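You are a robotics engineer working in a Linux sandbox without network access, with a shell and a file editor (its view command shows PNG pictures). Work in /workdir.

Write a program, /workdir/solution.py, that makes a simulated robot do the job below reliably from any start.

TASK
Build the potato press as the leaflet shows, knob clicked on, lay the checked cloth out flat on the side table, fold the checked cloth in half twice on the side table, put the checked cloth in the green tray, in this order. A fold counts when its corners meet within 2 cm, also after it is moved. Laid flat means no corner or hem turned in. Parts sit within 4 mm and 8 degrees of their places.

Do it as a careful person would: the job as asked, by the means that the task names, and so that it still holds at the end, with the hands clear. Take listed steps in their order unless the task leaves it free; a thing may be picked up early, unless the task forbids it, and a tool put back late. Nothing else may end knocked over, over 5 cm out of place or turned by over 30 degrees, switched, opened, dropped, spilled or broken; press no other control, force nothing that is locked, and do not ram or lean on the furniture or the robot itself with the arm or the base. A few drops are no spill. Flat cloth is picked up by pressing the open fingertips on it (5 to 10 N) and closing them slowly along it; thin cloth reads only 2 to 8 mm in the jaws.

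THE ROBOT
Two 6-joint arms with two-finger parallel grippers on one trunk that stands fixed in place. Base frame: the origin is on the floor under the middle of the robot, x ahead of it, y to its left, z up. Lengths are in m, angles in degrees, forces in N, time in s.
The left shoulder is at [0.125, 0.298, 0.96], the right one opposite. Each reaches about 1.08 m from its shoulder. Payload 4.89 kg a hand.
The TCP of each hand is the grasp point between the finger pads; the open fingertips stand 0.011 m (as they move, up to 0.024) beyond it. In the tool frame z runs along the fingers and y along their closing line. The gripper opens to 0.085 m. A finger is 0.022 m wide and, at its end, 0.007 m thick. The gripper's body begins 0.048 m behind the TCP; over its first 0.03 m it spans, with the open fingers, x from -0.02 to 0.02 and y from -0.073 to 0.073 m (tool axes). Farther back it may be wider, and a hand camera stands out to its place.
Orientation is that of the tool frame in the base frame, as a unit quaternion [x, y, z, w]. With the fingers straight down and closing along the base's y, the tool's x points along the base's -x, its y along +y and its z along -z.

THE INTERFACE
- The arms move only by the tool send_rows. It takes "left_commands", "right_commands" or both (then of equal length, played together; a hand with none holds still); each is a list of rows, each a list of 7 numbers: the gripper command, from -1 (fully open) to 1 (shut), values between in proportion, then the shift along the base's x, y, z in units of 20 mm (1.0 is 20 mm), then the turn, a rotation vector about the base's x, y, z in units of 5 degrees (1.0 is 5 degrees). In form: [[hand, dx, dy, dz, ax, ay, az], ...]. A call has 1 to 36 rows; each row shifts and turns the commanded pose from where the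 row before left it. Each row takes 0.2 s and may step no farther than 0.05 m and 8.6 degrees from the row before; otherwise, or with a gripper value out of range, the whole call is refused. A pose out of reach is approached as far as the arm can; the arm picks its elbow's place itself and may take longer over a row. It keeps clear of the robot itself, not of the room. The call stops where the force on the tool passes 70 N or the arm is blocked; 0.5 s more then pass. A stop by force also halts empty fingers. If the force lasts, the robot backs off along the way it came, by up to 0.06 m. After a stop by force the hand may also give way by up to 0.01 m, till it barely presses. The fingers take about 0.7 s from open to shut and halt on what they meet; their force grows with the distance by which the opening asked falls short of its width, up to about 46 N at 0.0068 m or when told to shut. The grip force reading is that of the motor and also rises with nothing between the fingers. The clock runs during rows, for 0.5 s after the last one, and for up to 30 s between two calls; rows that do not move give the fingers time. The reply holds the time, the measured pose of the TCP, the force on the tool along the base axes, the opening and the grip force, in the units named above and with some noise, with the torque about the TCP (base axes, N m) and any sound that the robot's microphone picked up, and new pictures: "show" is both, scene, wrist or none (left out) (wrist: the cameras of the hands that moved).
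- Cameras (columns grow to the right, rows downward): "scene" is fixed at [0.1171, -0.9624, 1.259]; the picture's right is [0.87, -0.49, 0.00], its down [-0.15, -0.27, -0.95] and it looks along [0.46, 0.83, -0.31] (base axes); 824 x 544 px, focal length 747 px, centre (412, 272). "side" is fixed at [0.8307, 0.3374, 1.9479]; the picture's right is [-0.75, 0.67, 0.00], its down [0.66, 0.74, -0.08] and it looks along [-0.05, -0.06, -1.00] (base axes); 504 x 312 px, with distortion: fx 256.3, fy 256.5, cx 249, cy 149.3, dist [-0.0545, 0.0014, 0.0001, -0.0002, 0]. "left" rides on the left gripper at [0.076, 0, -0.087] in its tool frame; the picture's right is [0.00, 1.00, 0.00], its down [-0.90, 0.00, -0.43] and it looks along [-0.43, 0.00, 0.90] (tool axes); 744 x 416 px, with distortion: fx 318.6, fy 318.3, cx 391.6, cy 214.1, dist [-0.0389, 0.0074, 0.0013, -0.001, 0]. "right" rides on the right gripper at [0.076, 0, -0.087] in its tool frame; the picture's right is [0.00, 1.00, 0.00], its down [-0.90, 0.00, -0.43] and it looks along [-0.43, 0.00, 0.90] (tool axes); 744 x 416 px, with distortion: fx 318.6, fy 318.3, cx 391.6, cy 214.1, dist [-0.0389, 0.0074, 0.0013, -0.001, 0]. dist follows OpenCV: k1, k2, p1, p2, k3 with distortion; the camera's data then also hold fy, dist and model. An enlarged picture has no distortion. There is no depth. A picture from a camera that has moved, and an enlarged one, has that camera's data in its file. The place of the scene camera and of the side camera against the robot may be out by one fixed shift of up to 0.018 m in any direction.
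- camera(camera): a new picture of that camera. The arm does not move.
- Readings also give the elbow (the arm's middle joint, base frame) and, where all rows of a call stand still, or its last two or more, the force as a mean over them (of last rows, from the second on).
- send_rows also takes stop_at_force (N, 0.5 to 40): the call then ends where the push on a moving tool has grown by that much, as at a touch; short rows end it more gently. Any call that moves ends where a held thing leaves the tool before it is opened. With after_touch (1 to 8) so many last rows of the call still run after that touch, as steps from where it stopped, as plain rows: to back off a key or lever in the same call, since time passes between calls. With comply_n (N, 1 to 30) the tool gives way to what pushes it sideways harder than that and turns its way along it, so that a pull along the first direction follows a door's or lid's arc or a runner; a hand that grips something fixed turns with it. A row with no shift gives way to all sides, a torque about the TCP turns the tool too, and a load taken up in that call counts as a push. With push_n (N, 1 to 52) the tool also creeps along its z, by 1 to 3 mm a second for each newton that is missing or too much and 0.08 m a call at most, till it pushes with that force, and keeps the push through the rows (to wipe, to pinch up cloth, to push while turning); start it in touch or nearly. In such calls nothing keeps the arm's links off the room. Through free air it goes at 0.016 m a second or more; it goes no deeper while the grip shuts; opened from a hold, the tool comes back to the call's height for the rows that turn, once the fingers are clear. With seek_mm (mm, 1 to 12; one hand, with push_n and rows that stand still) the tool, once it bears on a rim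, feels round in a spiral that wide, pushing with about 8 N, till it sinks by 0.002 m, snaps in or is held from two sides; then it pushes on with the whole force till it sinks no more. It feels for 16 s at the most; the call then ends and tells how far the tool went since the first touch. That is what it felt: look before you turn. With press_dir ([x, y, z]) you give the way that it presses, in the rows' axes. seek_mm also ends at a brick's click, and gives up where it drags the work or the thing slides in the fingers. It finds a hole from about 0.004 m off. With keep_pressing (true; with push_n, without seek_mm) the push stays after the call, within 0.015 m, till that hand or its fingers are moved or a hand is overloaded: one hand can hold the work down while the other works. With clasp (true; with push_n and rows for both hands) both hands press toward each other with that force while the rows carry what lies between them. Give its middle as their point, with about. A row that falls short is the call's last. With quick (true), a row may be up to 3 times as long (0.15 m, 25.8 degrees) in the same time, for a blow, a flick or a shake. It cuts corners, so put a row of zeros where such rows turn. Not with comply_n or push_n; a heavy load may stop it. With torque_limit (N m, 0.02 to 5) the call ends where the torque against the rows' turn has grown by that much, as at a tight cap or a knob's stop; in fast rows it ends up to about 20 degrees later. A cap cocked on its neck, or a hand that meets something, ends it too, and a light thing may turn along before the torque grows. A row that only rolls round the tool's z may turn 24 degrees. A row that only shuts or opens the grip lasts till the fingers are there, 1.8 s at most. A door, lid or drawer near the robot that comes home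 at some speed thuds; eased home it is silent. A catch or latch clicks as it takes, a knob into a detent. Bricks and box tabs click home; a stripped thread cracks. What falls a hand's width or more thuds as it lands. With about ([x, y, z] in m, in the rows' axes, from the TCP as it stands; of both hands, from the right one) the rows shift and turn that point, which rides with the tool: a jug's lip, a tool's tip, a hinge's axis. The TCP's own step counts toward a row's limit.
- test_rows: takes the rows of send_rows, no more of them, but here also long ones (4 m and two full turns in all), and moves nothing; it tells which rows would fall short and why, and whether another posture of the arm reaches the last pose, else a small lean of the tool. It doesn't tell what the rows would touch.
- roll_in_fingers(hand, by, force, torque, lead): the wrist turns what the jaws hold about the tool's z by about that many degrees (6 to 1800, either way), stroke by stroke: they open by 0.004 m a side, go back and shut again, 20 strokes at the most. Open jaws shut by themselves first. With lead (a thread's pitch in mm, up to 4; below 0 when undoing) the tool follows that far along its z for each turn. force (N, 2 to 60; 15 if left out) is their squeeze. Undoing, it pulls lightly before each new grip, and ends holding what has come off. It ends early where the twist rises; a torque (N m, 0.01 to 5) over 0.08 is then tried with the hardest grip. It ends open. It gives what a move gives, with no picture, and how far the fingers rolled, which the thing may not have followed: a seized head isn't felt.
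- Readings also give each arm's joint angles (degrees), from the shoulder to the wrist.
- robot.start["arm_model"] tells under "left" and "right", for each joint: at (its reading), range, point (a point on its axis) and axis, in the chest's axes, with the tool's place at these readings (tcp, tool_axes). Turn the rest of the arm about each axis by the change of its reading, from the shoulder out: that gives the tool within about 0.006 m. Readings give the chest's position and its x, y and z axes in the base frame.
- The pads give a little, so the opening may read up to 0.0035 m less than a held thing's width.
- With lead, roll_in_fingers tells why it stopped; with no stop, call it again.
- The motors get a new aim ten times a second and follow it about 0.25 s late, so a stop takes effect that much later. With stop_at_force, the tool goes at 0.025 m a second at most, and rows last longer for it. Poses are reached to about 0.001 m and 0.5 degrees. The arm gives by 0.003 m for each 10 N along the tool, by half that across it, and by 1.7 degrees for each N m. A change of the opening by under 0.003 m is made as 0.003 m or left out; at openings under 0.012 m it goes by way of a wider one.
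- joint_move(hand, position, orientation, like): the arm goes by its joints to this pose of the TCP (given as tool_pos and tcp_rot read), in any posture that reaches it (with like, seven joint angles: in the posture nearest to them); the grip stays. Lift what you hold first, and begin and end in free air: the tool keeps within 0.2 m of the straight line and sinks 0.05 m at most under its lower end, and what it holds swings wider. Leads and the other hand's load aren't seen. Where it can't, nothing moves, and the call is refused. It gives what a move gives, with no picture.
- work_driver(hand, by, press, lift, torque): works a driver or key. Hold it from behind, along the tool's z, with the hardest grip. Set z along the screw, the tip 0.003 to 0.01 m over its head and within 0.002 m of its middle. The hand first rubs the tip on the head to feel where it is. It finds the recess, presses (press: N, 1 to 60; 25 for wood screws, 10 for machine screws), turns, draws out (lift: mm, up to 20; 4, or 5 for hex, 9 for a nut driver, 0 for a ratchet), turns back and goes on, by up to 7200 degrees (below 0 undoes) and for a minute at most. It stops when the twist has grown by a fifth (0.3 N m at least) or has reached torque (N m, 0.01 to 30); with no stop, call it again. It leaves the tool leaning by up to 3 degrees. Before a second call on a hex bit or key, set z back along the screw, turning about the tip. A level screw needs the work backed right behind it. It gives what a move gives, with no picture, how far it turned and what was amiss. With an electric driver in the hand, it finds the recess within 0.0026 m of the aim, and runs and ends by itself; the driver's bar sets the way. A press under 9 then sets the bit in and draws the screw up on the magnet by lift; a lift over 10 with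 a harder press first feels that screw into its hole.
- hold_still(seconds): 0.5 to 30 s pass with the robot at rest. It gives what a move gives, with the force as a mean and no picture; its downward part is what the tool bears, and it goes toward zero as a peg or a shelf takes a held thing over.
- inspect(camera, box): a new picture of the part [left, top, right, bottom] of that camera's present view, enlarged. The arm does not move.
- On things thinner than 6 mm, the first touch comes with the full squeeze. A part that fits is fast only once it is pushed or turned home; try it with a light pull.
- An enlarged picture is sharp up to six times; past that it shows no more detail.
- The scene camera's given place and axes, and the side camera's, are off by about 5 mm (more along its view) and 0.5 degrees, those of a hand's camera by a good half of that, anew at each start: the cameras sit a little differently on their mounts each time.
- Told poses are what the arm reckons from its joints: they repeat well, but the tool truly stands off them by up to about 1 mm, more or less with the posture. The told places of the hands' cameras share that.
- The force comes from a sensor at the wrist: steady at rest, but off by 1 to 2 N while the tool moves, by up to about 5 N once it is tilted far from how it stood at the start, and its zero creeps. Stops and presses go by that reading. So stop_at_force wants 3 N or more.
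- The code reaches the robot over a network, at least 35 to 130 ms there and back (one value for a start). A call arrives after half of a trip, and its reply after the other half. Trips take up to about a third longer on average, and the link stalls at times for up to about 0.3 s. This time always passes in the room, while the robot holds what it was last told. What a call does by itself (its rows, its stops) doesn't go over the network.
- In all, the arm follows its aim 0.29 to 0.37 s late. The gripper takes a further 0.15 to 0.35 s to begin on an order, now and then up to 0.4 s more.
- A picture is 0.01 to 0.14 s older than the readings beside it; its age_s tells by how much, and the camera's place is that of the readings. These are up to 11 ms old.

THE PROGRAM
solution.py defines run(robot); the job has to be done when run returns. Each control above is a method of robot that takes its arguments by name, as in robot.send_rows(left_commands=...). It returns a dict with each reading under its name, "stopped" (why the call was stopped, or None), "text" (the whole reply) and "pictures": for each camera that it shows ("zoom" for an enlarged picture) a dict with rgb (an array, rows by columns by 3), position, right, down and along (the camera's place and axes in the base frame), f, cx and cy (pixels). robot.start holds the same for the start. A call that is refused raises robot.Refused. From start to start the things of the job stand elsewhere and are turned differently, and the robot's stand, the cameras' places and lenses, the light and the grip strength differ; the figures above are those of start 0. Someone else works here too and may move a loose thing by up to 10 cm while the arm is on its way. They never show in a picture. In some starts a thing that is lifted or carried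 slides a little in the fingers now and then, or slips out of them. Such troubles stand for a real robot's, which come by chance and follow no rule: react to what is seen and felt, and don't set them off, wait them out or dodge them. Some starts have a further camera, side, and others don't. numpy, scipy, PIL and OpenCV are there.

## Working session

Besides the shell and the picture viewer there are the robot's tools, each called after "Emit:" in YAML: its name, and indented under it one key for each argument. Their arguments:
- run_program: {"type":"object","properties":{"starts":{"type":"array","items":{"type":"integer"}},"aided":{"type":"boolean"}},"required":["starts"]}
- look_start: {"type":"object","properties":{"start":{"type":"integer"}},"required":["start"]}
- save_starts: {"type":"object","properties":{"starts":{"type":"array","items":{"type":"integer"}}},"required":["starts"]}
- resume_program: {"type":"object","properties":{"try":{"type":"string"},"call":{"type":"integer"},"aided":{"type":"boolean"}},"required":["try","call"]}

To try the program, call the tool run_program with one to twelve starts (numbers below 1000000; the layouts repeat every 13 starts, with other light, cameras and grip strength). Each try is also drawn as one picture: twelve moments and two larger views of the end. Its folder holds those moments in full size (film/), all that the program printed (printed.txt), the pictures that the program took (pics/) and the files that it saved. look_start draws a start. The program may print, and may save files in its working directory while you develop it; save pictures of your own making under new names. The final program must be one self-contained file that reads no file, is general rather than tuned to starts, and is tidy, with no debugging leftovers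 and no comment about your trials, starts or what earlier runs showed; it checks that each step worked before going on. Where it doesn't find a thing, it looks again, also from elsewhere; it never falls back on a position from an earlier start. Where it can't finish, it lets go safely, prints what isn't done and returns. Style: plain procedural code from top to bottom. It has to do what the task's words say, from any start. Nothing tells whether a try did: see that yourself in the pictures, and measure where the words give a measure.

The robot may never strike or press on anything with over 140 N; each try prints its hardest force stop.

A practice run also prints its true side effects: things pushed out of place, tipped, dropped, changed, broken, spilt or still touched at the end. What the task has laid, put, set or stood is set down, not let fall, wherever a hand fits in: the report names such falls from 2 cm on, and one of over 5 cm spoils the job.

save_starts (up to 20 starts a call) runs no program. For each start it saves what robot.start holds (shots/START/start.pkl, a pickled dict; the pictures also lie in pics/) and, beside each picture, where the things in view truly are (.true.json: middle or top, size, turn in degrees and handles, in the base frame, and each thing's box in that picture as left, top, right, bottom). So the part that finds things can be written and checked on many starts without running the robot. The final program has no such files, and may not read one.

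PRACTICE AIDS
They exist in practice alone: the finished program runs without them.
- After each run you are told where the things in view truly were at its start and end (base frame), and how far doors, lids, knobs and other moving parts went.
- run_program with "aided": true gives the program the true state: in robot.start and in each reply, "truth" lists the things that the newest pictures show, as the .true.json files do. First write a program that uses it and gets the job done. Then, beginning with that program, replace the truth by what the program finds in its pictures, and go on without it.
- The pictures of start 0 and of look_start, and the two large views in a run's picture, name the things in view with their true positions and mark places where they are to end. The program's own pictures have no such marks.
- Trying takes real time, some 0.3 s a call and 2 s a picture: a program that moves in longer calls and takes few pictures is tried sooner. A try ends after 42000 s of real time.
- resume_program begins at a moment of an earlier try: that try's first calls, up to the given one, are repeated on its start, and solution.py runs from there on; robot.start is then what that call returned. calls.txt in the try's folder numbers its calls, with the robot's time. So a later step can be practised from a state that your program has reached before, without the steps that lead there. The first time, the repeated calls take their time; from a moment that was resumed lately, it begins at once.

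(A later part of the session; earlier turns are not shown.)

```bash
cd /workdir && cat src/30_arms.py src/40_press.py
```

```text
# ---------------------------------------------------------------- arms

def turn_of(hand):
    return Rotation.from_quat(state["now"][hand + "_tcp_rot"])


def tcp(hand):
    return np.array(state["now"][hand + "_tool_pos"], float)


def tip(hand):
    return tcp(hand) + turn_of(hand).apply([0, 0, TIP])


def width(hand):
    return state["now"][hand + "_grip_width"]


def yaw_of(hand):
    return heading(turn_of(hand).apply([0, 1, 0])) - 90


def leant(turn, lean, toward):
    """A turn of the hand, leant so that the fingers point toward a heading."""
    return Rotation.from_rotvec(lean * np.append(along(toward - 90), 0), degrees=True) * turn


def spare_reach(hand, point, turn):
    """How much farther the arm could stretch with its fingertips at this pose."""
    fingers = turn.apply([0, 0, 1])
    wrist = point - (0.242 + TIP) * fingers - ARM_BASE[hand]
    swing = heading(wrist) + SIDE[hand] * np.degrees(np.arcsin(0.134 / np.hypot(*wrist[:2])))
    across = np.append(along(swing + 90), 0)
    forearm_end = wrist - 0.1 * unit(np.cross(fingers, across))
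    return 0.816 - np.linalg.norm(forearm_end - (forearm_end @ across) * across)


def pose(hand, xy, z, yaw, lean=0.0, toward=0.0, give=None):
    """Fingertips at a place, turned by yaw and leant toward a heading.

    Where the arm needs it to reach, the hand leans further: away from the arm's base, or toward `give`.
    """
    point = np.array([xy[0], xy[1], z], float)
    turn = leant(Rotation.from_euler("z", yaw, degrees=True) * FINGERS_DOWN, lean, toward)
    give = heading(point - ARM_BASE[hand]) if give is None else give
    more = next((angle for angle in range(0, 60, 2) if spare_reach(hand, point, leant(turn, angle, give)) > 0.012), 60)
    return point, leant(turn, more, give)


def shifted(hand, *shifts):
    """Poses that lie by these shifts from the hand's present one."""
    return [(tip(hand) + shift, turn_of(hand)) for shift in shifts]


def grip_command(opening):
    return float(np.clip(1 - 2 * opening / OPEN, -1, 1))


def send(rows, **options):
    """Play rows for one hand or both. Tells whether a touch that was asked for ended them."""
    count = len(next(iter(rows.values())))
    for first in range(0, count, 36):
        commands = {hand + "_commands": rows[hand][first:first + 36] for hand in rows}
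        state["now"] = state["robot"].send_rows(**commands, **options)
        stopped = state["now"]["stopped"]
        if stopped and "stop_at_force" in options and "asked" in stopped:
            return True
        if stopped and not ("push_n" in options and "left the tool" in stopped):
            raise Failed(stopped)
    return False


def drawn_in(hand, point, turn):
    """A place on the way, drawn toward the arm's base if it is out of reach."""
    missing = max(0.004 - spare_reach(hand, point, turn), 0)
    return point - missing * np.append(unit((point - ARM_BASE[hand])[:2]), 0)


def move(paths, step=0.04, opening=None, **options):
    """Take hands through lists of poses, together. Tells whether a touch that was asked for ended the way."""
    if opening is not None:
        state["opening"].update(dict.fromkeys(paths, opening))
    tracks = {hand: [(tip(hand), turn_of(hand))] for hand in paths}
    for goals in zip(*paths.values()):
        starts = [track[-1] for track in tracks.values()]
        shifts = [goal[0] - start[0] for start, goal in zip(starts, goals)]
        swings = [(goal[1] * start[1].inv()).as_rotvec() for start, goal in zip(starts, goals)]
        count = 1 + int(max(np.linalg.norm(shifts, axis=1).max() / step, np.linalg.norm(swings, axis=1).max() / np.radians(8)))
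        for hand, start, shift, swing in zip(paths, starts, shifts, swings):
            for share in np.arange(1, count + 1) / count:
                turn = Rotation.from_rotvec(share * swing) * start[1]
                tracks[hand].append((drawn_in(hand, start[0] + share * shift, turn), turn))
    rows = {hand: [] for hand in paths}
    for hand, track in tracks.items():
        for (point, turn), (next_point, next_turn) in zip(track, track[1:]):
            shift = next_point - point - next_turn.apply([0, 0, TIP]) + turn.apply([0, 0, TIP])
            swing = (next_turn * turn.inv()).as_rotvec(degrees=True)
            rows[hand].append([grip_command(state["opening"][hand]), *(shift / 0.02).tolist(), *(swing / 5).tolist()])
    if send(rows, **options):
        return True
    if any(distance(tip(hand), path[-1][0]) > 0.028 for hand, path in paths.items()):
        raise Failed("an arm fell short of its aim")
    return False


def set_fingers(hands, openings, **options):
    """Take the fingers through some openings, a row each, while the hands stay."""
    state["opening"].update(dict.fromkeys(hands, openings[-1]))
    send({hand: [[grip_command(opening)] + [0.0] * 6 for opening in openings] for hand in hands}, **options)


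def press_down(hands, force, rows, **options):
    set_fingers(hands, [0.0] * rows, push_n=force, press_dir=[0, 0, -1], **options)


def raise_hands(hands):
    """Raise empty hands till they pass over everything."""
    low = [hand for hand in hands if tip(hand)[2] < ABOVE_PRESS - 0.005]
    if low:
        move({hand: [pose(hand, tip(hand)[:2], ABOVE_PRESS, yaw_of(hand))] for hand in low})


def park(hand):
    """Take a hand back from the table, out of the other's way."""
    place = (0.55, -0.3) if hand == "right" else (0.55, 0.5)
    if distance(tip(hand)[:2], place) > 0.01:
        raise_hands([hand])
        move({hand: [pose(hand, place, TABLE + 0.25, 0)]}, opening=OPEN)


def look(middle=None, z=TABLE, half=None):
    """A picture from the left hand's camera: all of it, or enlarged round a place."""
    if middle is None:
        picture = state["robot"].camera(camera="left")["pictures"]["left"]
    else:
        first, turn, point = state["camera"]
        change = turn_of("left") * turn.inv()
        camera = dict(first, position=tcp("left") + change.apply(first["position"] - point),
                      **{axis: change.apply(first[axis]) for axis in ("right", "down", "along")})
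        pixel = project(camera, middle, z)
        size = half * camera["f"] / ((np.append(middle, z) - camera["position"]) @ camera["along"])
        box = np.clip([pixel - size, pixel + size], 0, first["rgb"].shape[1::-1])
        picture = state["robot"].inspect(camera="left", box=box.astype(int).ravel().tolist())["pictures"]["zoom"]
    return remounted(picture, state["mount"])


def look_over(middle, z, yaw, ahead, depth, half, opening=None):
    """Bring the left camera `depth` above a place and `ahead` before it, and take an enlarged picture."""
    move({"left": [pose("left", middle + (0.076 - ahead) * along(yaw), z + depth - 0.111, yaw)]}, opening=opening)
    return look(middle, z, half)


def search(what, recognise, lookouts):
    """Look from one place after another until something is recognised in the picture."""
    raise_hands(["left"])
    for place in lookouts:
        move({"left": [pose("left", place, TABLE + 0.39, 0)]}, opening=OPEN)
        found = recognise(look())
        if found is not None:
            return found
    raise Failed(f"the {what} is not to be seen")


# ---------------------------------------------------------------- the press

def find_parts(name, rise=0.0, others=()):
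    """Roughly where a round thing is, and where those of the others are that show in the same picture."""
    avoid = state["ruled out"] + ([] if state["press"] is None else [state["press"]])

    def recognise(picture):
        middle, score = spot(picture, name, rise, avoid=avoid)
        if score > LOOKS[name]["least"] - 2 * rise:
            found = [spot(picture, other, avoid=avoid) for other in others]
            return middle, [place for place, score in found if score > 0.5]

    try:
        return search(name, recognise, LOOKOUTS)
    except Failed:
        state["ruled out"] = []
        raise


def calibrate():
    """Learn how the left camera sits on its mount, from four views of the lid."""
    z = TABLE + LOOKS["lid"]["rings"][0][0]
    for _ in range(4):
        middle, _ = find_parts("lid")
        views = []
        for yaw, ahead, depth in ((80, 0, 0.27), (80, 0.085, 0.23), (-80, 0.085, 0.23), (-80, 0, 0.27)):
            picture = look_over(middle, z, yaw, ahead, depth, 0.07)
            middle, share, pixels = outline(picture, "lid", middle, search=0.016)
            if share < 0.6:
                break
            views.append((picture, pixels))
        else:
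            error, misfit = mount_error(views, middle)
            if misfit < 0.0005:
                state["mount"] = error
                return
    raise Failed("the views of the lid do not agree")


def free_yaw(middle, others):
    """The turn of the hand over a part that keeps its fingers and camera farthest from other things."""
    def room(yaw):
        outermost = middle + np.array([0.06, 0.06, -0.085])[:, None] * along(yaw + np.array([90, -90, 0]))
        nearest = min(distance(point, other) for point in outermost for other in others)
        return min(nearest, 0.1) - 1e-4 * abs(yaw + 45)

    return max(range(-90, 90, 15), key=room)


def take(name, middle, rise, others):
    """Grip a part. Gives its place and the height of the fingertips over its foot."""
    part = PARTS[name]
    top = TABLE + rise + part["top"]
    yaw = free_yaw(middle, others) if others else -80
    depth = max(0.22, ABOVE_PRESS + 0.111 - top)
    picture = look_over(middle, top, yaw, 0.04, depth, LOOKS[name]["rings"][0][1] + 0.03, part["opening"])
    middle, share, _ = outline(picture, name, middle, rise, 0.015)
    if share < 0.55:
        state["ruled out"].append(middle)
        raise Failed(f"the {name} is not where it was")

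    grasp = pose("left", middle, TABLE + rise + part["grip"], yaw)
    move({"left": [(np.append(middle, z), grasp[1]) for z in (max(ABOVE_PRESS, top + 0.03), top + 0.012)]}, step=0.03)
    again, share, _ = outline(look(), name, middle, rise, 0.008)
    if share < 0.6 or distance(again, middle) > 0.003:
        raise Failed(f"the {name} has moved")
    if move({"left": [grasp]}, step=0.01, stop_at_force=6) and tip("left")[2] > grasp[0][2] + 0.004:
        raise Failed(f"the fingers met something over the {name}")
    set_fingers(["left"], [0.0])
    state["taken from"] = tip("left"), turn_of("left")
    check_held(name)
    return tip("left")[2] - TABLE - rise


def check_held(name):
    if abs(width("left") - PARTS[name]["width"]) > 0.004:
        raise Failed(f"the {name} is not in the fingers")


def let_go(name):
    set_fingers(["left"], [min(OPEN, PARTS[name]["width"] + 0.016)])
    state["taken from"] = None
    move({"left": shifted("left", [0, 0, 0.04])}, step=0.025)


def put_back(name):
    """Set a part that is still in the fingers down where it was taken, and free the hand."""
    if state["taken from"] and width("left") > 0.008:
        point, turn = state["taken from"]
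        if distance(tip("left"), point) > 0.025:
            above = point + [0, 0, 0.15]
            move({"left": shifted("left", [0, 0, above[2] - tip("left")[2]]) + [(above, turn), (point + [0, 0, 0.025], turn)]}, step=0.03)
        move({"left": [(point - [0, 0, 0.005], turn)]}, step=0.005, stop_at_force=5)
    let_go(name)


def aim_at_press(name, z, turn):
    """With a part in hand at height z, find the middle of what it goes onto."""
    onto, rise, top = PARTS[name]["onto"]
    beside = 0.06 * unit(turn.apply([-1, 0, 0])[:2])
    for _ in range(3):
        move({"left": [(np.append(state["press"] + beside, z), turn)]}, step=0.04)
        check_held(name)
        picture = look(state["press"], TABLE + top, 0.065)
        middle, share, _ = outline(picture, onto, state["press"], rise, 0.015)
        stayed = state["axis"] is not None and distance(middle, state["axis"]) < 0.003
        if share > (0.35 if stayed else 0.55):
            state["press"] = state["axis"] = state["axis"] if stayed else middle
            pin, share, _ = outline(picture, "pin", middle, PARTS["plunger"]["rise"], 0.004)
            if name in ("lid", "knob") and share > 0.6 and distance(pin, middle) < 0.004:
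                return pin if name == "knob" else (pin + state["axis"]) / 2
            return state["axis"]
        move({"left": shifted("left", np.append(beside, 0.06))})
        middle, score = spot(look(), onto, rise, near=state["press"])
        if score < 0.2:
            break
        state["press"] = middle
    state["press"] = None
    raise Failed("the press is not where it was")


def put_on(name, grip):
    """Carry the part in hand to the press and lower it till it sits; the knob is pressed till it clicks."""
    part = PARTS[name]
    clear = TABLE + part["onto"][2] + grip
    seat = TABLE + part["rise"] + grip
    turn = pose("left", state["press"], seat, -80)[1] if turn_of("left").apply([0, 0, 1])[2] < -0.999 else turn_of("left")
    move({"left": shifted("left", [0, 0, max(clear + 0.04, TABLE + 0.115 + grip) - tip("left")[2]])}, step=0.04)
    check_held(name)
    for _ in range(3):
        aim = aim_at_press(name, tip("left")[2], turn)
        move({"left": [(np.append(aim, z), turn) for z in (clear + 0.03, clear + 0.012)]}, step=0.03)
        check_held(name)
        touched = any(move({"left": [(np.append(aim, z), turn)]}, step=0.005, stop_at_force=5) for z in (seat + 0.01, seat - 0.008))
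        if touched and tip("left")[2] > seat + 0.004:
            press_down(["left"], 10, 3, seek_mm=5)
        if touched and -0.006 < tip("left")[2] - seat < 0.02 and (name != "knob" or click()):
            return
        move({"left": shifted("left", [0, 0, clear + 0.04 - tip("left")[2]])}, step=0.02)
    raise Failed(f"the {name} does not go into its place")


def click():
    """Press the knob home. Tells whether it was heard to click."""
    for force in (35, 52):
        if "snap" not in state["now"]["text"]:
            press_down(["left"], force, 10)
    return "snap" in state["now"]["text"]


def sits_in_press(name):
    """Look whether a part stands at its height and in the middle of the press."""
    part = PARTS[name]
    raise_hands(["left"])
    picture = look_over(state["press"], TABLE + part["rise"] + part["top"], -80, 0.02, 0.19, 0.07, OPEN)
    middle, share, _ = outline(picture, "pin" if name == "plunger" else name, state["press"], part["rise"], 0.006)
    return share > 0.55 and distance(middle, state["press"]) < 0.0033


def build_press():
    calibrate()
    names = list(PARTS)
    for index, name in enumerate(names):
        part, on_press, trouble = PARTS[name], False, None
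        state["ruled out"] = []
        for _ in range(8):
            try:
                if state["press"] is None:
                    state["press"], _ = find_parts(*part["onto"][:2])
                if on_press:
                    on_press = False
                    grip = take(name, state["press"], part["rise"], [])
                else:
                    middle, others = find_parts(name, others=names[index + 1:])
                    grip = take(name, middle, 0.0, others + [state["press"]])
                put_on(name, grip)
                let_go(name)
                if sits_in_press(name):
                    break
                on_press, trouble = True, f"the {name} does not sit right"
            except Failed as reason:
                trouble = reason
                put_back(name)
        else:
            raise Failed(trouble)


def find_built_press():
    """Look closely where the finished press stands; if it is not there, search for it by its knob."""
    rise = PARTS["lid"]["rise"]
    for _ in range(4):
        picture = look_over(state["press"], TABLE + rise, -80, 0.02, 0.24, 0.08, OPEN)
        middle, share, _ = outline(picture, "lid", state["press"], rise, 0.02)
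        if share > 0.55:
            state["press"] = middle
            return
        state["ruled out"].append(state["press"])
        state["press"], _ = find_parts("knob", PARTS["knob"]["rise"])
    raise Failed("the press is not to be seen")


def make_room():
    """Slide the press to the left, in the fork of the open fingers, where it stands in the cloth's way."""
    for _ in range(4):
        press, goal = state["press"], state["tray side"] + 0.58
        if press[1] > goal - 0.02:
            return
        way = np.clip(heading((state["edge"] + 0.19 - press[0], goal - press[1])), 80, 100)
        end = press + along(way) * (goal - press[1]) / along(way)[1]

        def fork(behind, z):
            return pose("left", behind, z, way - 180, 45, way)

        raise_hands(["left"])
        move({"left": [fork(press - 0.07 * along(way), ABOVE_PRESS + 0.03)]}, opening=0.06)
        move({"left": [fork(press - 0.07 * along(way), TABLE + z) for z in (0.05, 0.018)]}, step=0.025)
        move({"left": [fork(end - 0.038 * along(way), TABLE + 0.018)]}, step=0.012)
        move({"left": [fork(end - 0.075 * along(way), z) for z in (TABLE + 0.02, ABOVE_PRESS + 0.03)]}, step=0.03)
        move({"left": [pose("left", end - 0.075 * along(way), ABOVE_PRESS + 0.03, -80)]})
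        state["press"], state["ruled out"] = end, []
        find_built_press()
    raise Failed("the press stays in the cloth's way")
```

```bash
cd /workdir && cat src/50_cloth.py src/60_run.py; cat dev/wrap.py dev/x_half.py dev/build.sh
```

```text
# ---------------------------------------------------------------- the cloth

def note_tray(middle, angle):
    """Note the tray's middle, the heading of its sides, and the y that its leftmost part has."""
    state["tray"], state["tray heading"] = middle, angle
    state["tray side"] = middle[1] + (TRAY / 2 - 0.015) * np.abs(along(angle)).sum() + 0.015


def find_tray():
    park("right")
    note_tray(*search("green tray", tray_in, ((0.74, 0.0), (0.7, -0.1), (0.8, 0.1)) + LOOKOUTS))


def near_tray(place, margin):
    offsets = along(state["tray heading"] + np.array([0, 90])) @ (place - state["tray"])
    return np.linalg.norm(np.maximum(np.abs(offsets) - TRAY / 2, 0)) < margin


def find_cloth(y):
    """Look for the cloth, first about this y, then closely from straight above it."""
    def recognise(picture):
        cloth, tray = cloth_in(picture), tray_in(picture)
        if tray and distance(tray[0], state["tray"]) > 0.015:
            note_tray(*tray)
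        return cloth["hem"] if cloth["area"] > 0.01 else None

    park("right")
    hem = search("cloth", recognise, ((state["edge"] + 0.12, y),) + LOOKOUTS)
    middle, size = (hem.min(0) + hem.max(0)) / 2, np.ptp(hem, axis=0).max()
    point = np.array([hem[:, 0].min() + 0.09, middle[1], TABLE + max(0.25, 1.45 * size - 0.111)])
    while spare_reach("left", point, FINGERS_DOWN) < 0.012:
        point[0] -= 0.01
    move({"left": [(point, FINGERS_DOWN)]})
    cloth = cloth_in(look(middle, TABLE, size / 2 + 0.05))
    if cloth["area"] < 0.01:
        raise Failed("the cloth is not where it was")
    return cloth


def over_cloth(hand, place, height, yaw, give=None):
    """A pose over the cloth. Raised on the left side, the right hand leans so that the left arm passes it."""
    lean = np.interp(place[1], (0.15, 0.27), (0, 20)) * np.interp(height, (0.03, 0.1), (0, 1)) if hand == "right" else 0
    return pose(hand, place, TABLE + height, yaw, lean, 90, give)


def pinch(spots, bite, force=7):
    """Press the open fingertips on the cloth and shut them slowly along it. spots: place and yaw by hand."""
    paths = {}
    for hand, (place, yaw) in spots.items():
        outward = yaw if abs(wrap(yaw - heading(place - ARM_BASE[hand][:2]))) < 90 else yaw + 180
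        heights = (0.12 if tip(hand)[2] > TABLE + 0.06 else 0.03, 0.03, 0.014, 0.005)
        paths[hand] = [over_cloth(hand, place, height, yaw, outward) for height in heights]
    move({hand: path[:1] for hand, path in paths.items()}, opening=bite)
    move({hand: path[1:] for hand, path in paths.items()}, step=0.023)
    set_fingers(spots, [bite, bite, *np.arange(bite - 0.005, 0.0115, -0.005), 0, 0, 0], push_n=force, press_dir=[0, 0, -1])
    move({hand: shifted(hand, [0, 0, 0.02]) for hand in spots}, step=0.02)


def holds(hand, thinnest=0.0009, thickest=0.02):
    return thinnest < width(hand) < thickest


def check_cloth_held(hands, thinnest=0.0009, thickest=0.02):
    if not all(holds(hand, thinnest, thickest) for hand in hands):
        raise Failed("the cloth is not in the fingers as it should be")


def release(hands, opening=0.04):
    set_fingers(hands, [opening])
    move({hand: shifted(hand, [0, 0, 0.012], [0, 0, 0.03], [0, 0, 0.08]) for hand in hands})


def give_up_hold():
    """Lay whatever the fingers still hold of the cloth on the table, and let go of it."""
    hands = [hand for hand in HANDS if state["opening"][hand] == 0]
    if not hands:
        return
    places = np.array([tip(hand) for hand in hands])
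    if places[:, 2].max() > TABLE + 0.06 and any(holds(hand) for hand in hands):
        ahead, sideways = state["edge"] + 0.36 - places[:, 0].max(), state["tray side"] + 0.2 - places[:, 1].mean()
        try:
            move({hand: [over_cloth(hand, tip(hand)[:2] + shift, height, yaw_of(hand))
                         for shift, height in (((ahead / 2, sideways), 0.13), ((ahead, sideways), 0.02))] for hand in hands})
        except Failed:
            pass
    release(hands)


def take_tip(hand, place, inward, yaw):
    """Pinch a tip of the crumpled cloth; after a miss, farther in and with a wider bite."""
    for inset, bite in ((0.016, 0.04), (0.028, 0.055), (0.042, 0.055)):
        pinch({hand: (place + inset * inward, yaw)}, bite)
        if holds(hand):
            return
    check_cloth_held([hand])


def draw_leftward(cloth, by):
    """Take the tip that sticks out to the left and draw it further that way along the table."""
    place = outmost_tip(cloth, 100)
    inward = unit(cloth["middle"] - place)
    take_tip("left", place, inward, wrap(heading(inward) + 90, 180))
    move({"left": [pose("left", tip("left")[:2] + by * along(80), TABLE + 0.008, yaw_of("left"))]}, step=0.02)
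    release(["left"])


def take_tips(cloth):
    """Pinch the tips that stick out of the crumpled cloth to the left and toward the robot.

    Gives the yaws at which they hang untwisted, or None if the left one had first to be drawn out.
    """
    left = outmost_tip(cloth, 100)
    right = outmost_tip(cloth, 157, away_from=left)
    if distance(left, right) < 0.165 or near_tray(right, 0.035):
        return draw_leftward(cloth, max(0.215 - distance(left, right), 0.05))
    inward, across = unit(cloth["middle"] - left), unit((cloth["middle"] - right) * [1, 0.5])
    yaw = wrap(heading(inward) + 90, 180)
    take_tip("left", left, inward, yaw)
    take_tip("right", right, across, (heading(across) + 35) / 2)
    return {"left": wrap(yaw - 70 - heading(inward)), "right": 50}


def take_hem(cloth, bite, inset):
    """Pinch both ends of the hem that shows the most of its length, one finger of each hand outside it.

    Gives the yaws at which they hang untwisted, or None if the cloth had first to be drawn off the tray.
    """
    hems = {180: (135, -135), 90: (45, 135), -90: (-45, -135)}
    ends = {side: [outmost_tip(cloth, toward) for toward in hems[side]] for side in hems}
    side = max(hems, key=lambda side: min(distance(*ends[side]), CLOTH - 0.025) + 0.0001 * side)
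    left, right = ends[side]
    if distance(left, right) < 0.2:
        return take_tips(cloth)
    if near_tray(left, 0.015) or near_tray(right, 0.015):
        return draw_leftward(cloth, 0.07)
    hem = heading(left - right)
    inward = along(hem + (90 if side == -90 else -90)) * (inset + bite / 2)
    yaws = {"left": -90 if side == 180 else 90, "right": 90}
    pinch({"left": (left - 0.013 * along(hem) + inward, hem - 90 + yaws["left"]),
           "right": (right + 0.013 * along(hem) + inward, hem - 90 + yaws["right"])}, bite)
    check_cloth_held(HANDS)
    return yaws


def spread(yaws):
    """Hang the cloth before the table, stretch it, draw it up over the edge and let go of it on the way."""
    edge, y = state["edge"], state["tray side"] + CLOTH / 2 + (0.03 if yaws["right"] == 90 else 0.06)
    half = np.clip(distance(tip("left"), tip("right")) / 2, 0.095, 0.13)

    def both(way):
        return {hand: [pose(hand, (edge + x, y + SIDE[hand] * half), TABLE + z, yaws[hand]) for x, z in way] for hand in HANDS}

    lift = {hand: [over_cloth(hand, tip(hand)[:2] - [0.03, 0], 0.16, yaws[hand])] for hand in HANDS}
    move({hand: lift[hand] + path for hand, path in both(((0.025, 0.34), (-0.055, 0.32))).items()})
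    check_cloth_held(HANDS)
    wider = {hand: shifted(hand, [0, SIDE[hand] * (0.16 - half), 0]) for hand in HANDS}
    taut = move(wider, step=0.005, stop_at_force=4)
    check_cloth_held(HANDS)
    half = (tip("left")[1] - tip("right")[1]) / 2 - 0.001 * taut
    end = 0.305 if half > 0.14 else 0.325
    move(both(((-0.045, 0.11), (0.045, 0.065), (end - 0.05, 0.065), (end, 0.06))))
    check_cloth_held(HANDS)
    way = sweep(end)
    move(both(way), opening=0.02)


def sweep(end):
    return [(end + 0.005 * k, 0.06 - 0.001 * k) for k in range(1, 7)] + [(end + 0.045, 0.06), (end + 0.045, 0.1)]


def lies_flat(cloth, corners):
    """Whether the cloth shows its whole size and all its corners, where it can be folded."""
    return (cloth["area"] > 0.955 * CLOTH ** 2 and np.abs(sides_of(corners) - CLOTH - 0.002).max() < 0.014
            and corner_gaps(cloth, corners).max() < 0.012 and corners[:, 0].min() > state["edge"] + 0.003
            and abs(corners[0, 0] - corners[1, 0]) < 0.07 and not near_tray((corners[0] + corners[3]) / 2, 0.005))


def lay_flat():
    """Spread the cloth out till nothing is turned in. Gives its corners."""
    trouble, misses, squared = "the cloth does not come flat", 0, False
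    for _ in range(ROUNDS):
        try:
            make_room()
            cloth = find_cloth(state["tray side"] + 0.19)
            if cloth["area"] < 0.5 * CLOTH ** 2:
                yaws = take_tips(cloth)
            elif squared and lies_flat(cloth, corners_of(cloth)):
                return corners_of(cloth)
            else:
                yaws = take_hem(cloth, *((0.036, -0.005), (0.045, -0.002))[misses % 2])
            if yaws:
                spread(yaws)
                squared = yaws["right"] == 90
        except Failed as reason:
            trouble, misses, squared = reason, misses + 1, False
            give_up_hold()
    raise Failed(trouble)


def fold_once(corners):
    """Lift the cloth by the middles of its side hems, turn it, and lay it down doubled, the far half below.

    Gives the strip's corners.
    """
    left, right = corners[1:3].mean(0), corners[[0, 3]].mean(0)
    inward = unit(right - left)
    pinch({"left": (left + 0.015 * inward, heading(corners[2] - corners[1]) + 90),
           "right": (right - 0.015 * inward, heading(corners[3] - corners[0]) + 90)}, 0.05)
    check_cloth_held(HANDS, thickest=0.0045)
    state["one ridge"] = (width("left") + width("right")) / 2
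    side, x = state["tray side"], state["edge"] + 0.19
    middle, half = (tip("left") + tip("right"))[:2] / 2, distance(tip("left"), tip("right")) / 2

    def both(way):
        return {hand: [over_cloth(hand, place + SIDE[hand] * half * along(angle), z, angle) for place, z, angle in way]
                for hand in HANDS}

    move(both([(middle, 0.08, heading(-inward))]), step=0.03)
    probe("f1lift")
    turning = [((x, side + 0.2 + 0.1 * share), 0.18, 90 * (1 - share)) for share in np.linspace(0, 1, 7)]
    laying = ((0.32, 0.165), (0.27, 0.125), (0.22, 0.08), (0.16, 0.035), (0.11, 0.015), (0.06, 0.008))
    move(both(turning + [((x, side + y), z, 0) for y, z in laying]), step=0.03)
    check_cloth_held(HANDS)
    release(HANDS)

    cloth = find_cloth(side + 0.12)
    corners = corners_of(cloth)
    if np.abs(sides_of(corners) - [0.17, 0.342, 0.17, 0.342]).max() > 0.016:
        raise Failed("the corners of the first fold do not meet")
    return corners


def abreast(middle, z, half, lean, toward=0.0):
    """Poses of both hands side by side, `half` from a place, the cameras outward, leant toward a heading."""
    return {hand: pose(hand, middle + SIDE[hand] * half * along(toward + 90), z, toward - 90 * SIDE[hand], lean, toward)
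            for hand in (HANDS if half else ["right"])}


def move_abreast(poses, **options):
    move({hand: [pair[hand] for pair in poses] for hand in poses[0]}, **options)


def draw_back(opening, hands=HANDS):
    """Open the fingers a little, draw the hands back along them, and take them up and apart."""
    move({hand: shifted(hand, *[[0, 0, 0.004]] * 3) for hand in hands}, opening=opening)
    paths = {}
    for hand in hands:
        back = np.outer([-0.015, -0.035, -0.06], turn_of(hand).apply([0, 0, 1]))
        aside = tip(hand) + back[-1] + turn_of(hand).apply([-0.07, 0, 0])
        paths[hand] = shifted(hand, *back) + [pose(hand, aside, ABOVE_PRESS + 0.03, -90 * SIDE[hand], 15)]
    move(paths, step=0.03)


def fold_again(corners):
    """Lift the strip by its middle and lay it down doubled, the new fold just over the table's edge."""
    edge, y = state["edge"], state["tray side"] + 0.14
    open_side, fold_side = corners[1:3].mean(0), corners[[0, 3]].mean(0)
    inward = unit(fold_side - open_side)
    yaw = heading(corners[2:].mean(0) - corners[:2].mean(0))
    spots = {"left": (open_side + 0.018 * inward, yaw - 90), "right": (fold_side - 0.022 * inward, yaw + 90)}
    pinch(spots, 0.05)
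    for _ in range(2):
        thin = {hand: spots[hand] for hand in HANDS if not holds(hand, state["one ridge"] + 0.0004)}
        if thin:
            move({hand: shifted(hand, [0, 0, -0.012]) for hand in thin}, opening=0.056)
            pinch(thin, 0.056, 10)
    check_cloth_held(HANDS)
    half = distance(tip("left"), tip("right")) / 2
    move({hand: [pose(hand, tip(hand)[:2], TABLE + 0.18, -90 * SIDE[hand])] for hand in HANDS}, step=0.04)
    probe("f2hang")
    way = ((0.275, 0.18, 10), (0.285, 0.16, 15), (0.225, 0.125, 15), (0.165, 0.07, 25), (0.105, 0.032, 38),
           (0.06, 0.018, 50), (0.03, 0.013, 62), (0.0, 0.011, 70), (-0.001, 0.005, 70))
    move_abreast([abreast((edge + x, y), TABLE + z, half, lean) for x, z, lean in way], step=0.03)
    check_cloth_held(HANDS)
    probe("f2laid")
    draw_back(0.02)

    cloth = find_cloth(y)
    return cloth


def put_in_tray(cloth):
    """Take the folded cloth by the fold that overhangs the table and draw it over the far rim into the tray."""
    edge, half = state["edge"], carry_half()
    hands = HANDS if half else ["right"]
    across = cloth["hem"][cloth["hem"][:, 0] < edge + 0.03, 1]
    y = (across.min() + across.max()) / 2
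    find_tray()
    if not half:
        park("left")
    raise_hands(hands)
    move({hand: [pose(hand, (edge - 0.01, y + SIDE[hand] * 1.9 * half), TABLE + 0.2, -90 * SIDE[hand], 30)] for hand in hands}, opening=0.05)
    move_abreast([abreast((edge + x, y), TABLE + z, half, 72) for x, z in ((-0.055, 0.04), (-0.04, 0.002), (-0.002, -0.004))], step=0.04)
    probe("clamp0")
    for x, z, opening in ((0.0, 0.002, 0.03), (0.001, 0.005, 0.015)):
        move_abreast([abreast((edge + x, y), TABLE + z, half, 72)], step=0.003, opening=opening)
    set_fingers(hands, [0.0])
    probe("clamp1")
    check_cloth_held(hands, 0.002)

    tray, toward = state["tray"], wrap(state["tray heading"] + 10, 90) - 10
    if not half:
        toward = wrap(toward - 15, 90) + 15
    lift = [abreast((edge + x, y), TABLE + z, half, lean) for x, z, lean in ((0.005, 0.03, 68), (0.085, 0.14, 45), (0.125, 0.2, 40))]
    over = [abreast((tray + (edge + 0.125, y)) / 2, TABLE + 0.21, half, 40, toward / 2)]
    move_abreast(lift + over, step=0.04)
    check_cloth_held(hands, 0.002)
    probe("carry")
    way = ((0.12, 0.2), (0.125, 0.15), (0.09, 0.12), (0.04, 0.075), (0.0, 0.04), (-0.03, 0.018), (-0.05, 0.011))
    move_abreast([abreast(tray + s * along(toward), FLOOR + z, half, 42, toward) for s, z in way], step=0.03)
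    check_cloth_held(hands, 0.002)
    probe("intray")
    draw_back(0.016, hands)
    find_cloth(tray[1])


def carry_half():
    return 0.0


def probe(name):
    pass


# ---------------------------------------------------------------- the job

def begin(robot):
    state.update({"robot": robot, "now": robot.start, "mount": np.zeros(6), "press": None, "axis": None, "ruled out": [], "taken from": None,
                  "opening": dict.fromkeys(HANDS, OPEN)})
    state["camera"] = robot.camera(camera="left")["pictures"]["left"], turn_of("left"), tcp("left")
    park("right")


def run(robot):
    begin(robot)
    try:
        build_press()
        state["edge"] = search("table's edge", front_edge, ((0.72, 0.1),) + LOOKOUTS)
        find_tray()
        put_in_tray(fold_again(fold_once(lay_flat())))
    except Failed as reason:
        print("Not done:", reason)
        give_up_hold()
    for hand in HANDS:
        park(hand)


# ================================================================ dev only: logging proxy
import pickle as _pk, sys as _sys, os as _os, traceback as _tb, functools as _ft, warnings as _w
_D = dict(n=0, truth=None, depth=0, calls=0)
def log(*a):
    with open('log.txt', 'a') as f: f.write(' '.join(str(x) for x in a) + '\n')
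def _r(v, k=1000): return str((np.array(v, float) * k).round().astype(int).tolist()).replace(' ', '')
def startno(): return int(_os.getcwd().split('start')[-1].split('_')[0])
def _true(name):
    for t in _D['truth'] or []:
        if t['name'] == name: return t
def _who():
    f = _sys._getframe(2); out = []
    while f and f.f_code.co_name != '_solution_run':
        if not f.f_code.co_name.startswith(('_', '<')): out.append(f.f_code.co_name)
        f = f.f_back
    return out
def _cloth(tag):
    t = _true('checked cloth')
    if t and 'own_corners' in t: log('CLOTH', tag, t.get('lies_open'), _r(np.array(t['own_corners']) - [0, 0, .74]))
class _Proxy:
    def __init__(s, r): s._r = r; s.start = r.start; s.Refused = r.Refused
    def __getattr__(s, k):
        fn = getattr(s._r, k)
        def _call(**kw):
            r = fn(**kw); who = _who(); _D['calls'] += 1
            if k in ('camera', 'inspect'):
                _D['truth'] = r.get('truth'); _D['n'] += 1
                p = list(r['pictures'].values())[0]
                tag = _D.pop('tag', None) or '-'.join([w for w in who if w not in ('look', 'look_over', 'search', 'run')][:2]).replace('_', '')+('Z' if k == 'inspect' else '')
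                _pk.dump(dict(p, truth=r.get('truth'), mount=state.get('mount'), edge=state.get('edge'), now={a: b for a, b in state['now'].items() if a not in ('pictures', 'truth', 'text')}), open(f"p{_D['n']:03d}_{tag}.pkl", 'wb'))
                log('  pic', _D['n'], tag, 'call', _D['calls'])
                if 'findcloth' in tag and k == 'inspect': _cloth(tag)
            elif k == 'send_rows':
                hs = [h for h in HANDS if h + '_commands' in kw]
                odd = [l[:150] for l in r['text'].split('\n') if 'reach' in l or 'short' in l or 'meet' in l or 'heard' in l or 'felt' in l]
                log('  %.1f #%d' % (r['clock'], _D['calls']), '/'.join([w for w in who if w not in ('send', 'move', 'run')][:3]), len(kw[hs[0] + '_commands']),
                    *['%s %s F%s w%.1f' % (h[0], _r(np.array(r[h + '_tool_pos']) + Rotation.from_quat(r[h + '_tcp_rot']).apply([0, 0, TIP])), _r(r[h + '_force'], 1), 1000 * r[h + '_grip_width']) for h in hs],
                    ('STOP ' + r['stopped'][:110]) if r['stopped'] else '', ('ODD ' + str(odd)) if odd else '')
            return r
        return _call
def _trace(name, show=lambda v: ''):
    fn = globals()[name]
    @_ft.wraps(fn)
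    def _w(*a, **k):
        try: v = fn(*a, **k)
        except Failed as e: log('FAIL', name, [x for x in a if isinstance(x, str)], e); raise
        log('OK', name, [x for x in a if isinstance(x, str)], show(v)); return v
    globals()[name] = _w
def _f(v): return np.round(v, 4).tolist() if v is not None else None
for _n in ('take', 'put_on', 'sits_in_press', 'aim_at_press', 'click', 'lies_flat', 'corners_of', 'corner_gaps', 'sides_of', 'front_edge', 'outmost_tip'): _trace(_n, lambda v: _f(np.array(v, float)) if v is not None else '')
for _n in ('build_press', 'make_room', 'lay_flat', 'fold_once', 'fold_again', 'put_in_tray', 'take_tips', 'take_hem', 'draw_leftward', 'spread', 'pinch', 'give_up_hold', 'put_back'):
    if _n in globals(): _trace(_n)
_trace('outline', lambda v: (_f(v[0]), round(v[1], 2))); _trace('spot', lambda v: (_f(v[0]), round(v[1], 2)))
_trace('mount_error', lambda v: (_f(v[0]), round(v[1], 5))); _trace('tray_in', lambda v: v and (_f(v[0]), round(v[1], 1)))
_trace('cloth_in', lambda v: round(v['area'] / CLOTH ** 2, 3))
def probe(name):
    for cam in PROBES.get(name, ()):
        _D['tag'] = name + cam[0]
        if cam == 'scene':
            if 'scene' not in _D: _D['scene'] = state['robot']._r.camera(camera='scene')['pictures']['scene']; _D['calls'] += 1
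            c = _D['scene']; m = np.mean([tip(h) for h in HANDS if state['opening'][h] < 0.06] or [tip('right')], 0); m[2] = max(0.76, m[2] - 0.06); u = project(c, m[:2] + [0.04, 0], m[2]); s = 0.18 * c['f'] / ((m - c['position']) @ c['along'])
            b = np.clip([u - [s, .6 * s], u + [s, .6 * s]], 0, c['rgb'].shape[1::-1]).astype(int).ravel().tolist()
            if b[2] > b[0] + 20 and b[3] > b[1] + 20: state['robot'].inspect(camera='scene', box=b)
            else: state['robot'].camera(camera='scene')
        else: state['robot'].camera(camera=cam)
    if name in PROBES: _cloth(name)
PROBES = dict(f1lift=('left', 'right'), f2hang=('left',), f2laid=('right',), clamp0=('right',), clamp1=('right',), carry=('scene',), intray=('right', 'scene'))
_solution_run = run
def run(robot):
    try: (globals().get('experiment') or _solution_run)(_Proxy(robot))
    except Exception: log('CRASH', _tb.format_exc()); print('CRASH', _tb.format_exc()[-120:])
    log('END', state['now']['clock'])
ROUNDS = 7
def carry_half():
    return 0.064 if startno() % 13 in (1, 3, 4, 6, 9, 11) else 0.0
def sweep(end):
    if startno() % 4 < 2: return [(end + 0.005 * k, 0.06 - 0.001 * k) for k in range(1, 7)] + [(end + 0.045, 0.06), (end + 0.045, 0.1)]
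    return [(end + 0.007 * k, 0.06 - 0.005 * k) for k in range(1, 9)] + [(end + 0.07, 0.025), (end + 0.06, 0.1)]
#!/bin/bash
# build.sh            -> final ; build.sh dev [extra.py] -> with logging proxy
cd /workdir
if [ "$1" = dev ]; then cat src/*.py dev/wrap.py $2 > solution.py; else cat src/*.py > solution.py; fi
python -m py_compile solution.py && rm -rf __pycache__ && wc -l solution.py
```

```bash
cd /workdir && for s in 78 80 81 82 84 85 86 88 89; do echo "== $s"; awk '/OK lay_flat/{p=1} p' runs/017_start$s/log.txt | grep -E "CLOTH|FAIL|ODD|CRASH|sides_of" | cut -c1-260; done
```

```text
== 78
CLOTH f1lift 0.67 [[658,-2,4],[870,0,10],[893,320,6],[670,323,1]]
CLOTH findcloth-foldonceZ 0.51 [[617,181,9],[632,164,1],[949,181,1],[941,189,2]]
OK sides_of [] [0.1678, 0.3297, 0.1702, 0.3421]
CLOTH f2hang 0.07 [[768,209,67],[776,179,47],[772,190,39],[776,199,68]]
CLOTH f2laid 0.26 [[705,215,5],[722,188,10],[732,202,14],[705,211,10]]
  302.4 #172 draw_back/fold_again 10 l [534,152,837] F[-2,38,-19] w20.0 r [536,63,834] F[2,-39,20] w20.5  ODD ['right hand out of reach, approached as far as the arm can: row 6 (row 6: the arm would meet the other arm; short by 0.019 m and 5.0 degrees)']
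FAIL fold_again [] an arm fell short of its aim
== 80
CLOTH f1lift 0.67 [[676,-9,6],[893,3,12],[887,334,1],[658,316,1]]
CLOTH findcloth-foldonceZ 0.52 [[617,186,9],[619,185,1],[956,175,3],[945,182,1]]
OK sides_of [] [0.1688, 0.338, 0.1695, 0.3396]
CLOTH f2hang 0.07 [[762,201,53],[770,179,28],[778,160,27],[780,165,56]]
CLOTH f2laid 0.29 [[715,211,5],[739,192,12],[745,168,8],[721,179,4]]
  339.1 #197 draw_back/fold_again 10 l [534,162,832] F[4,34,17] w19.6 r [531,72,833] F[-9,-29,-12] w19.6  ODD ['left hand out of reach, approached as far as the arm can: row 6 (row 6: the arm would meet the other arm; short by 0.018 m and 5.0 degrees)']
FAIL fold_again [] an arm fell short of its aim
  340.1 #198 raise_hands/park 7 l [534,163,834] F[4,34,15] w19.6  ODD ['left hand out of reach, approached as far as the arm can: row 1 (row 1: the arm would meet the other arm; short by 0.011 m and 6.0 degrees)']
CRASH Traceback (most recent call last):
== 81
CLOTH f1lift 0.66 [[680,12,5],[895,27,14],[890,354,2],[665,343,2]]
CLOTH findcloth-foldonceZ 0.52 [[618,200,9],[622,201,1],[956,194,1],[949,201,3]]
OK sides_of [] [0.1687, 0.3359, 0.1694, 0.3409]
CLOTH f2hang 0.08 [[761,214,53],[791,191,28],[795,197,27],[794,215,56]]
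CLOTH f2laid 0.27 [[692,218,1],[742,211,2],[745,212,4],[718,227,5]]
  319.1 #181 draw_back/fold_again 10 l [535,181,832] F[4,33,15] w19.7 r [532,89,832] F[-6,-32,-19] w19.7  ODD ['left hand out of reach, approached as far as the arm can: row 6 (row 6: the arm would meet the other arm; short by 0.019 m and 5.0 degrees)']
FAIL fold_again [] an arm fell short of its aim
  320.1 #182 raise_hands/park 7 l [535,181,833] F[4,34,12] w19.7  ODD ['left hand out of reach, approached as far as the arm can: row 1 (row 1: the arm would meet the other arm; short by 0.01 m and 6.0 degrees)']
CRASH Traceback (most recent call last):
== 82
CLOTH f1lift 0.68 [[672,93,1],[888,97,1],[879,421,16],[661,424,1]]
CLOTH findcloth-foldonceZ 0.51 [[618,275,1],[619,272,1],[950,259,1],[948,272,1]]
OK sides_of [] [0.1676, 0.3353, 0.1692, 0.3398]
CLOTH f2hang 0.08 [[776,264,50],[770,256,46],[784,240,40],[782,264,64]]
CLOTH f2laid 0.26 [[704,273,5],[722,262,3],[737,251,1],[717,273,1]]
  413.2 #214 draw_back/fold_again 10 l [576,268,755] F[0,-1,-2] w19.9 r [558,141,761] F[0,0,2] w19.6  ODD ['left hand out of reach, approached as far as the arm can: row 2 (row 2: joint 4 at its end (1 is at the shoulder); short by 0.02 m and 0.0 degrees)']
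FAIL fold_again [] an arm fell short of its aim
== 84
CLOTH f1lift 0.66 [[682,50,1],[662,384,1],[885,398,1],[890,70,19]]
CLOTH findcloth-foldonceZ 0.5 [[614,236,2],[950,240,5],[957,227,7],[620,235,1]]
OK sides_of [] [0.1676, 0.3416, 0.1694, 0.3377]
CLOTH f2hang 0.06 [[779,237,45],[789,214,46],[785,200,29],[788,211,28]]
CLOTH f2laid 0.28 [[724,245,6],[725,221,10],[742,205,11],[744,221,13]]
  427.5 #229 draw_back/fold_again 10 l [545,231,767] F[2,-3,5] w19.6 r [535,103,771] F[1,0,2] w20.4  ODD ['left hand out of reach, approached as far as the arm can: row 3 (row 3: joint 4 at its end (1 is at the shoulder); short by 0.01 m and 0.0 degrees)']
FAIL fold_again [] an arm fell short of its aim
== 85
CLOTH f1lift 0.66 [[687,78,1],[903,97,12],[887,427,2],[665,411,12]]
CLOTH findcloth-foldonceZ 0.52 [[619,275,3],[624,273,1],[959,263,6],[949,267,22]]
OK sides_of [] [0.1686, 0.3392, 0.1708, 0.3392]
CLOTH f2hang 0.09 [[769,294,50],[782,280,47],[813,239,34],[822,245,53]]
CLOTH f2laid 0.28 [[719,306,3],[722,298,10],[745,261,7],[723,265,23]]
  349.9 #192 draw_back/fold_again 10 l [577,269,755] F[1,-2,0] w20.4 r [561,139,762] F[-3,0,-3] w20.0  ODD ['left hand out of reach, approached as far as the arm can: row 2 (row 2: joint 4 at its end (1 is at the shoulder); short by 0.018 m and 0.0 degrees)']
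FAIL fold_again [] an arm fell short of its aim
== 86
CLOTH f1lift 0.64 [[674,-10,7],[877,4,10],[883,322,15],[671,317,1]]
CLOTH findcloth-foldonceZ 0.49 [[618,188,9],[633,172,1],[955,180,1],[947,187,2]]
OK sides_of [] [0.17, 0.3393, 0.1697, 0.3407]
CLOTH f2hang 0.07 [[779,224,78],[784,191,58],[783,189,31],[779,200,68]]
CLOTH f2laid 0.28 [[687,238,1],[713,204,11],[741,198,2],[704,207,3]]
  307.8 #172 draw_back/fold_again 10 l [533,166,834] F[4,33,16] w20.5 r [531,76,834] F[-4,-33,-12] w19.7  ODD ['left hand out of reach, approached as far as the arm can: row 6 (row 6: the arm would meet the other arm; short by 0.015 m and 4.0 degrees)']
FAIL fold_again [] an arm fell short of its aim
  308.7 #173 raise_hands/park 7 l [534,166,835] F[4,33,16] w20.5  ODD ['left hand out of reach, approached as far as the arm can: row 1 (row 1: the arm would meet the other arm; short by 0.012 m and 7.0 degrees)']
CRASH Traceback (most recent call last):
== 88
== 89
CLOTH f1lift 0.66 [[680,65,1],[900,78,13],[892,406,2],[672,391,1]]
CLOTH findcloth-foldonceZ 0.5 [[613,258,1],[618,258,1],[954,251,1],[943,254,2]]
OK sides_of [] [0.1686, 0.3383, 0.1691, 0.3404]
CLOTH f2hang 0.09 [[760,267,60],[763,241,32],[766,251,31],[788,267,74]]
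CLOTH f2laid 0.27 [[703,285,2],[738,258,3],[740,266,5],[691,292,1]]
  330.2 #184 draw_back/fold_again 10 l [562,252,762] F[2,-2,0] w19.6 r [537,123,770] F[-1,0,0] w19.9  ODD ['left hand out of reach, approached as far as the arm can: row 3 (row 3: joint 4 at its end (1 is at the shoulder); short by 0.026 m and 1.0 degrees)']
FAIL fold_again [] an arm fell short of its aim
```

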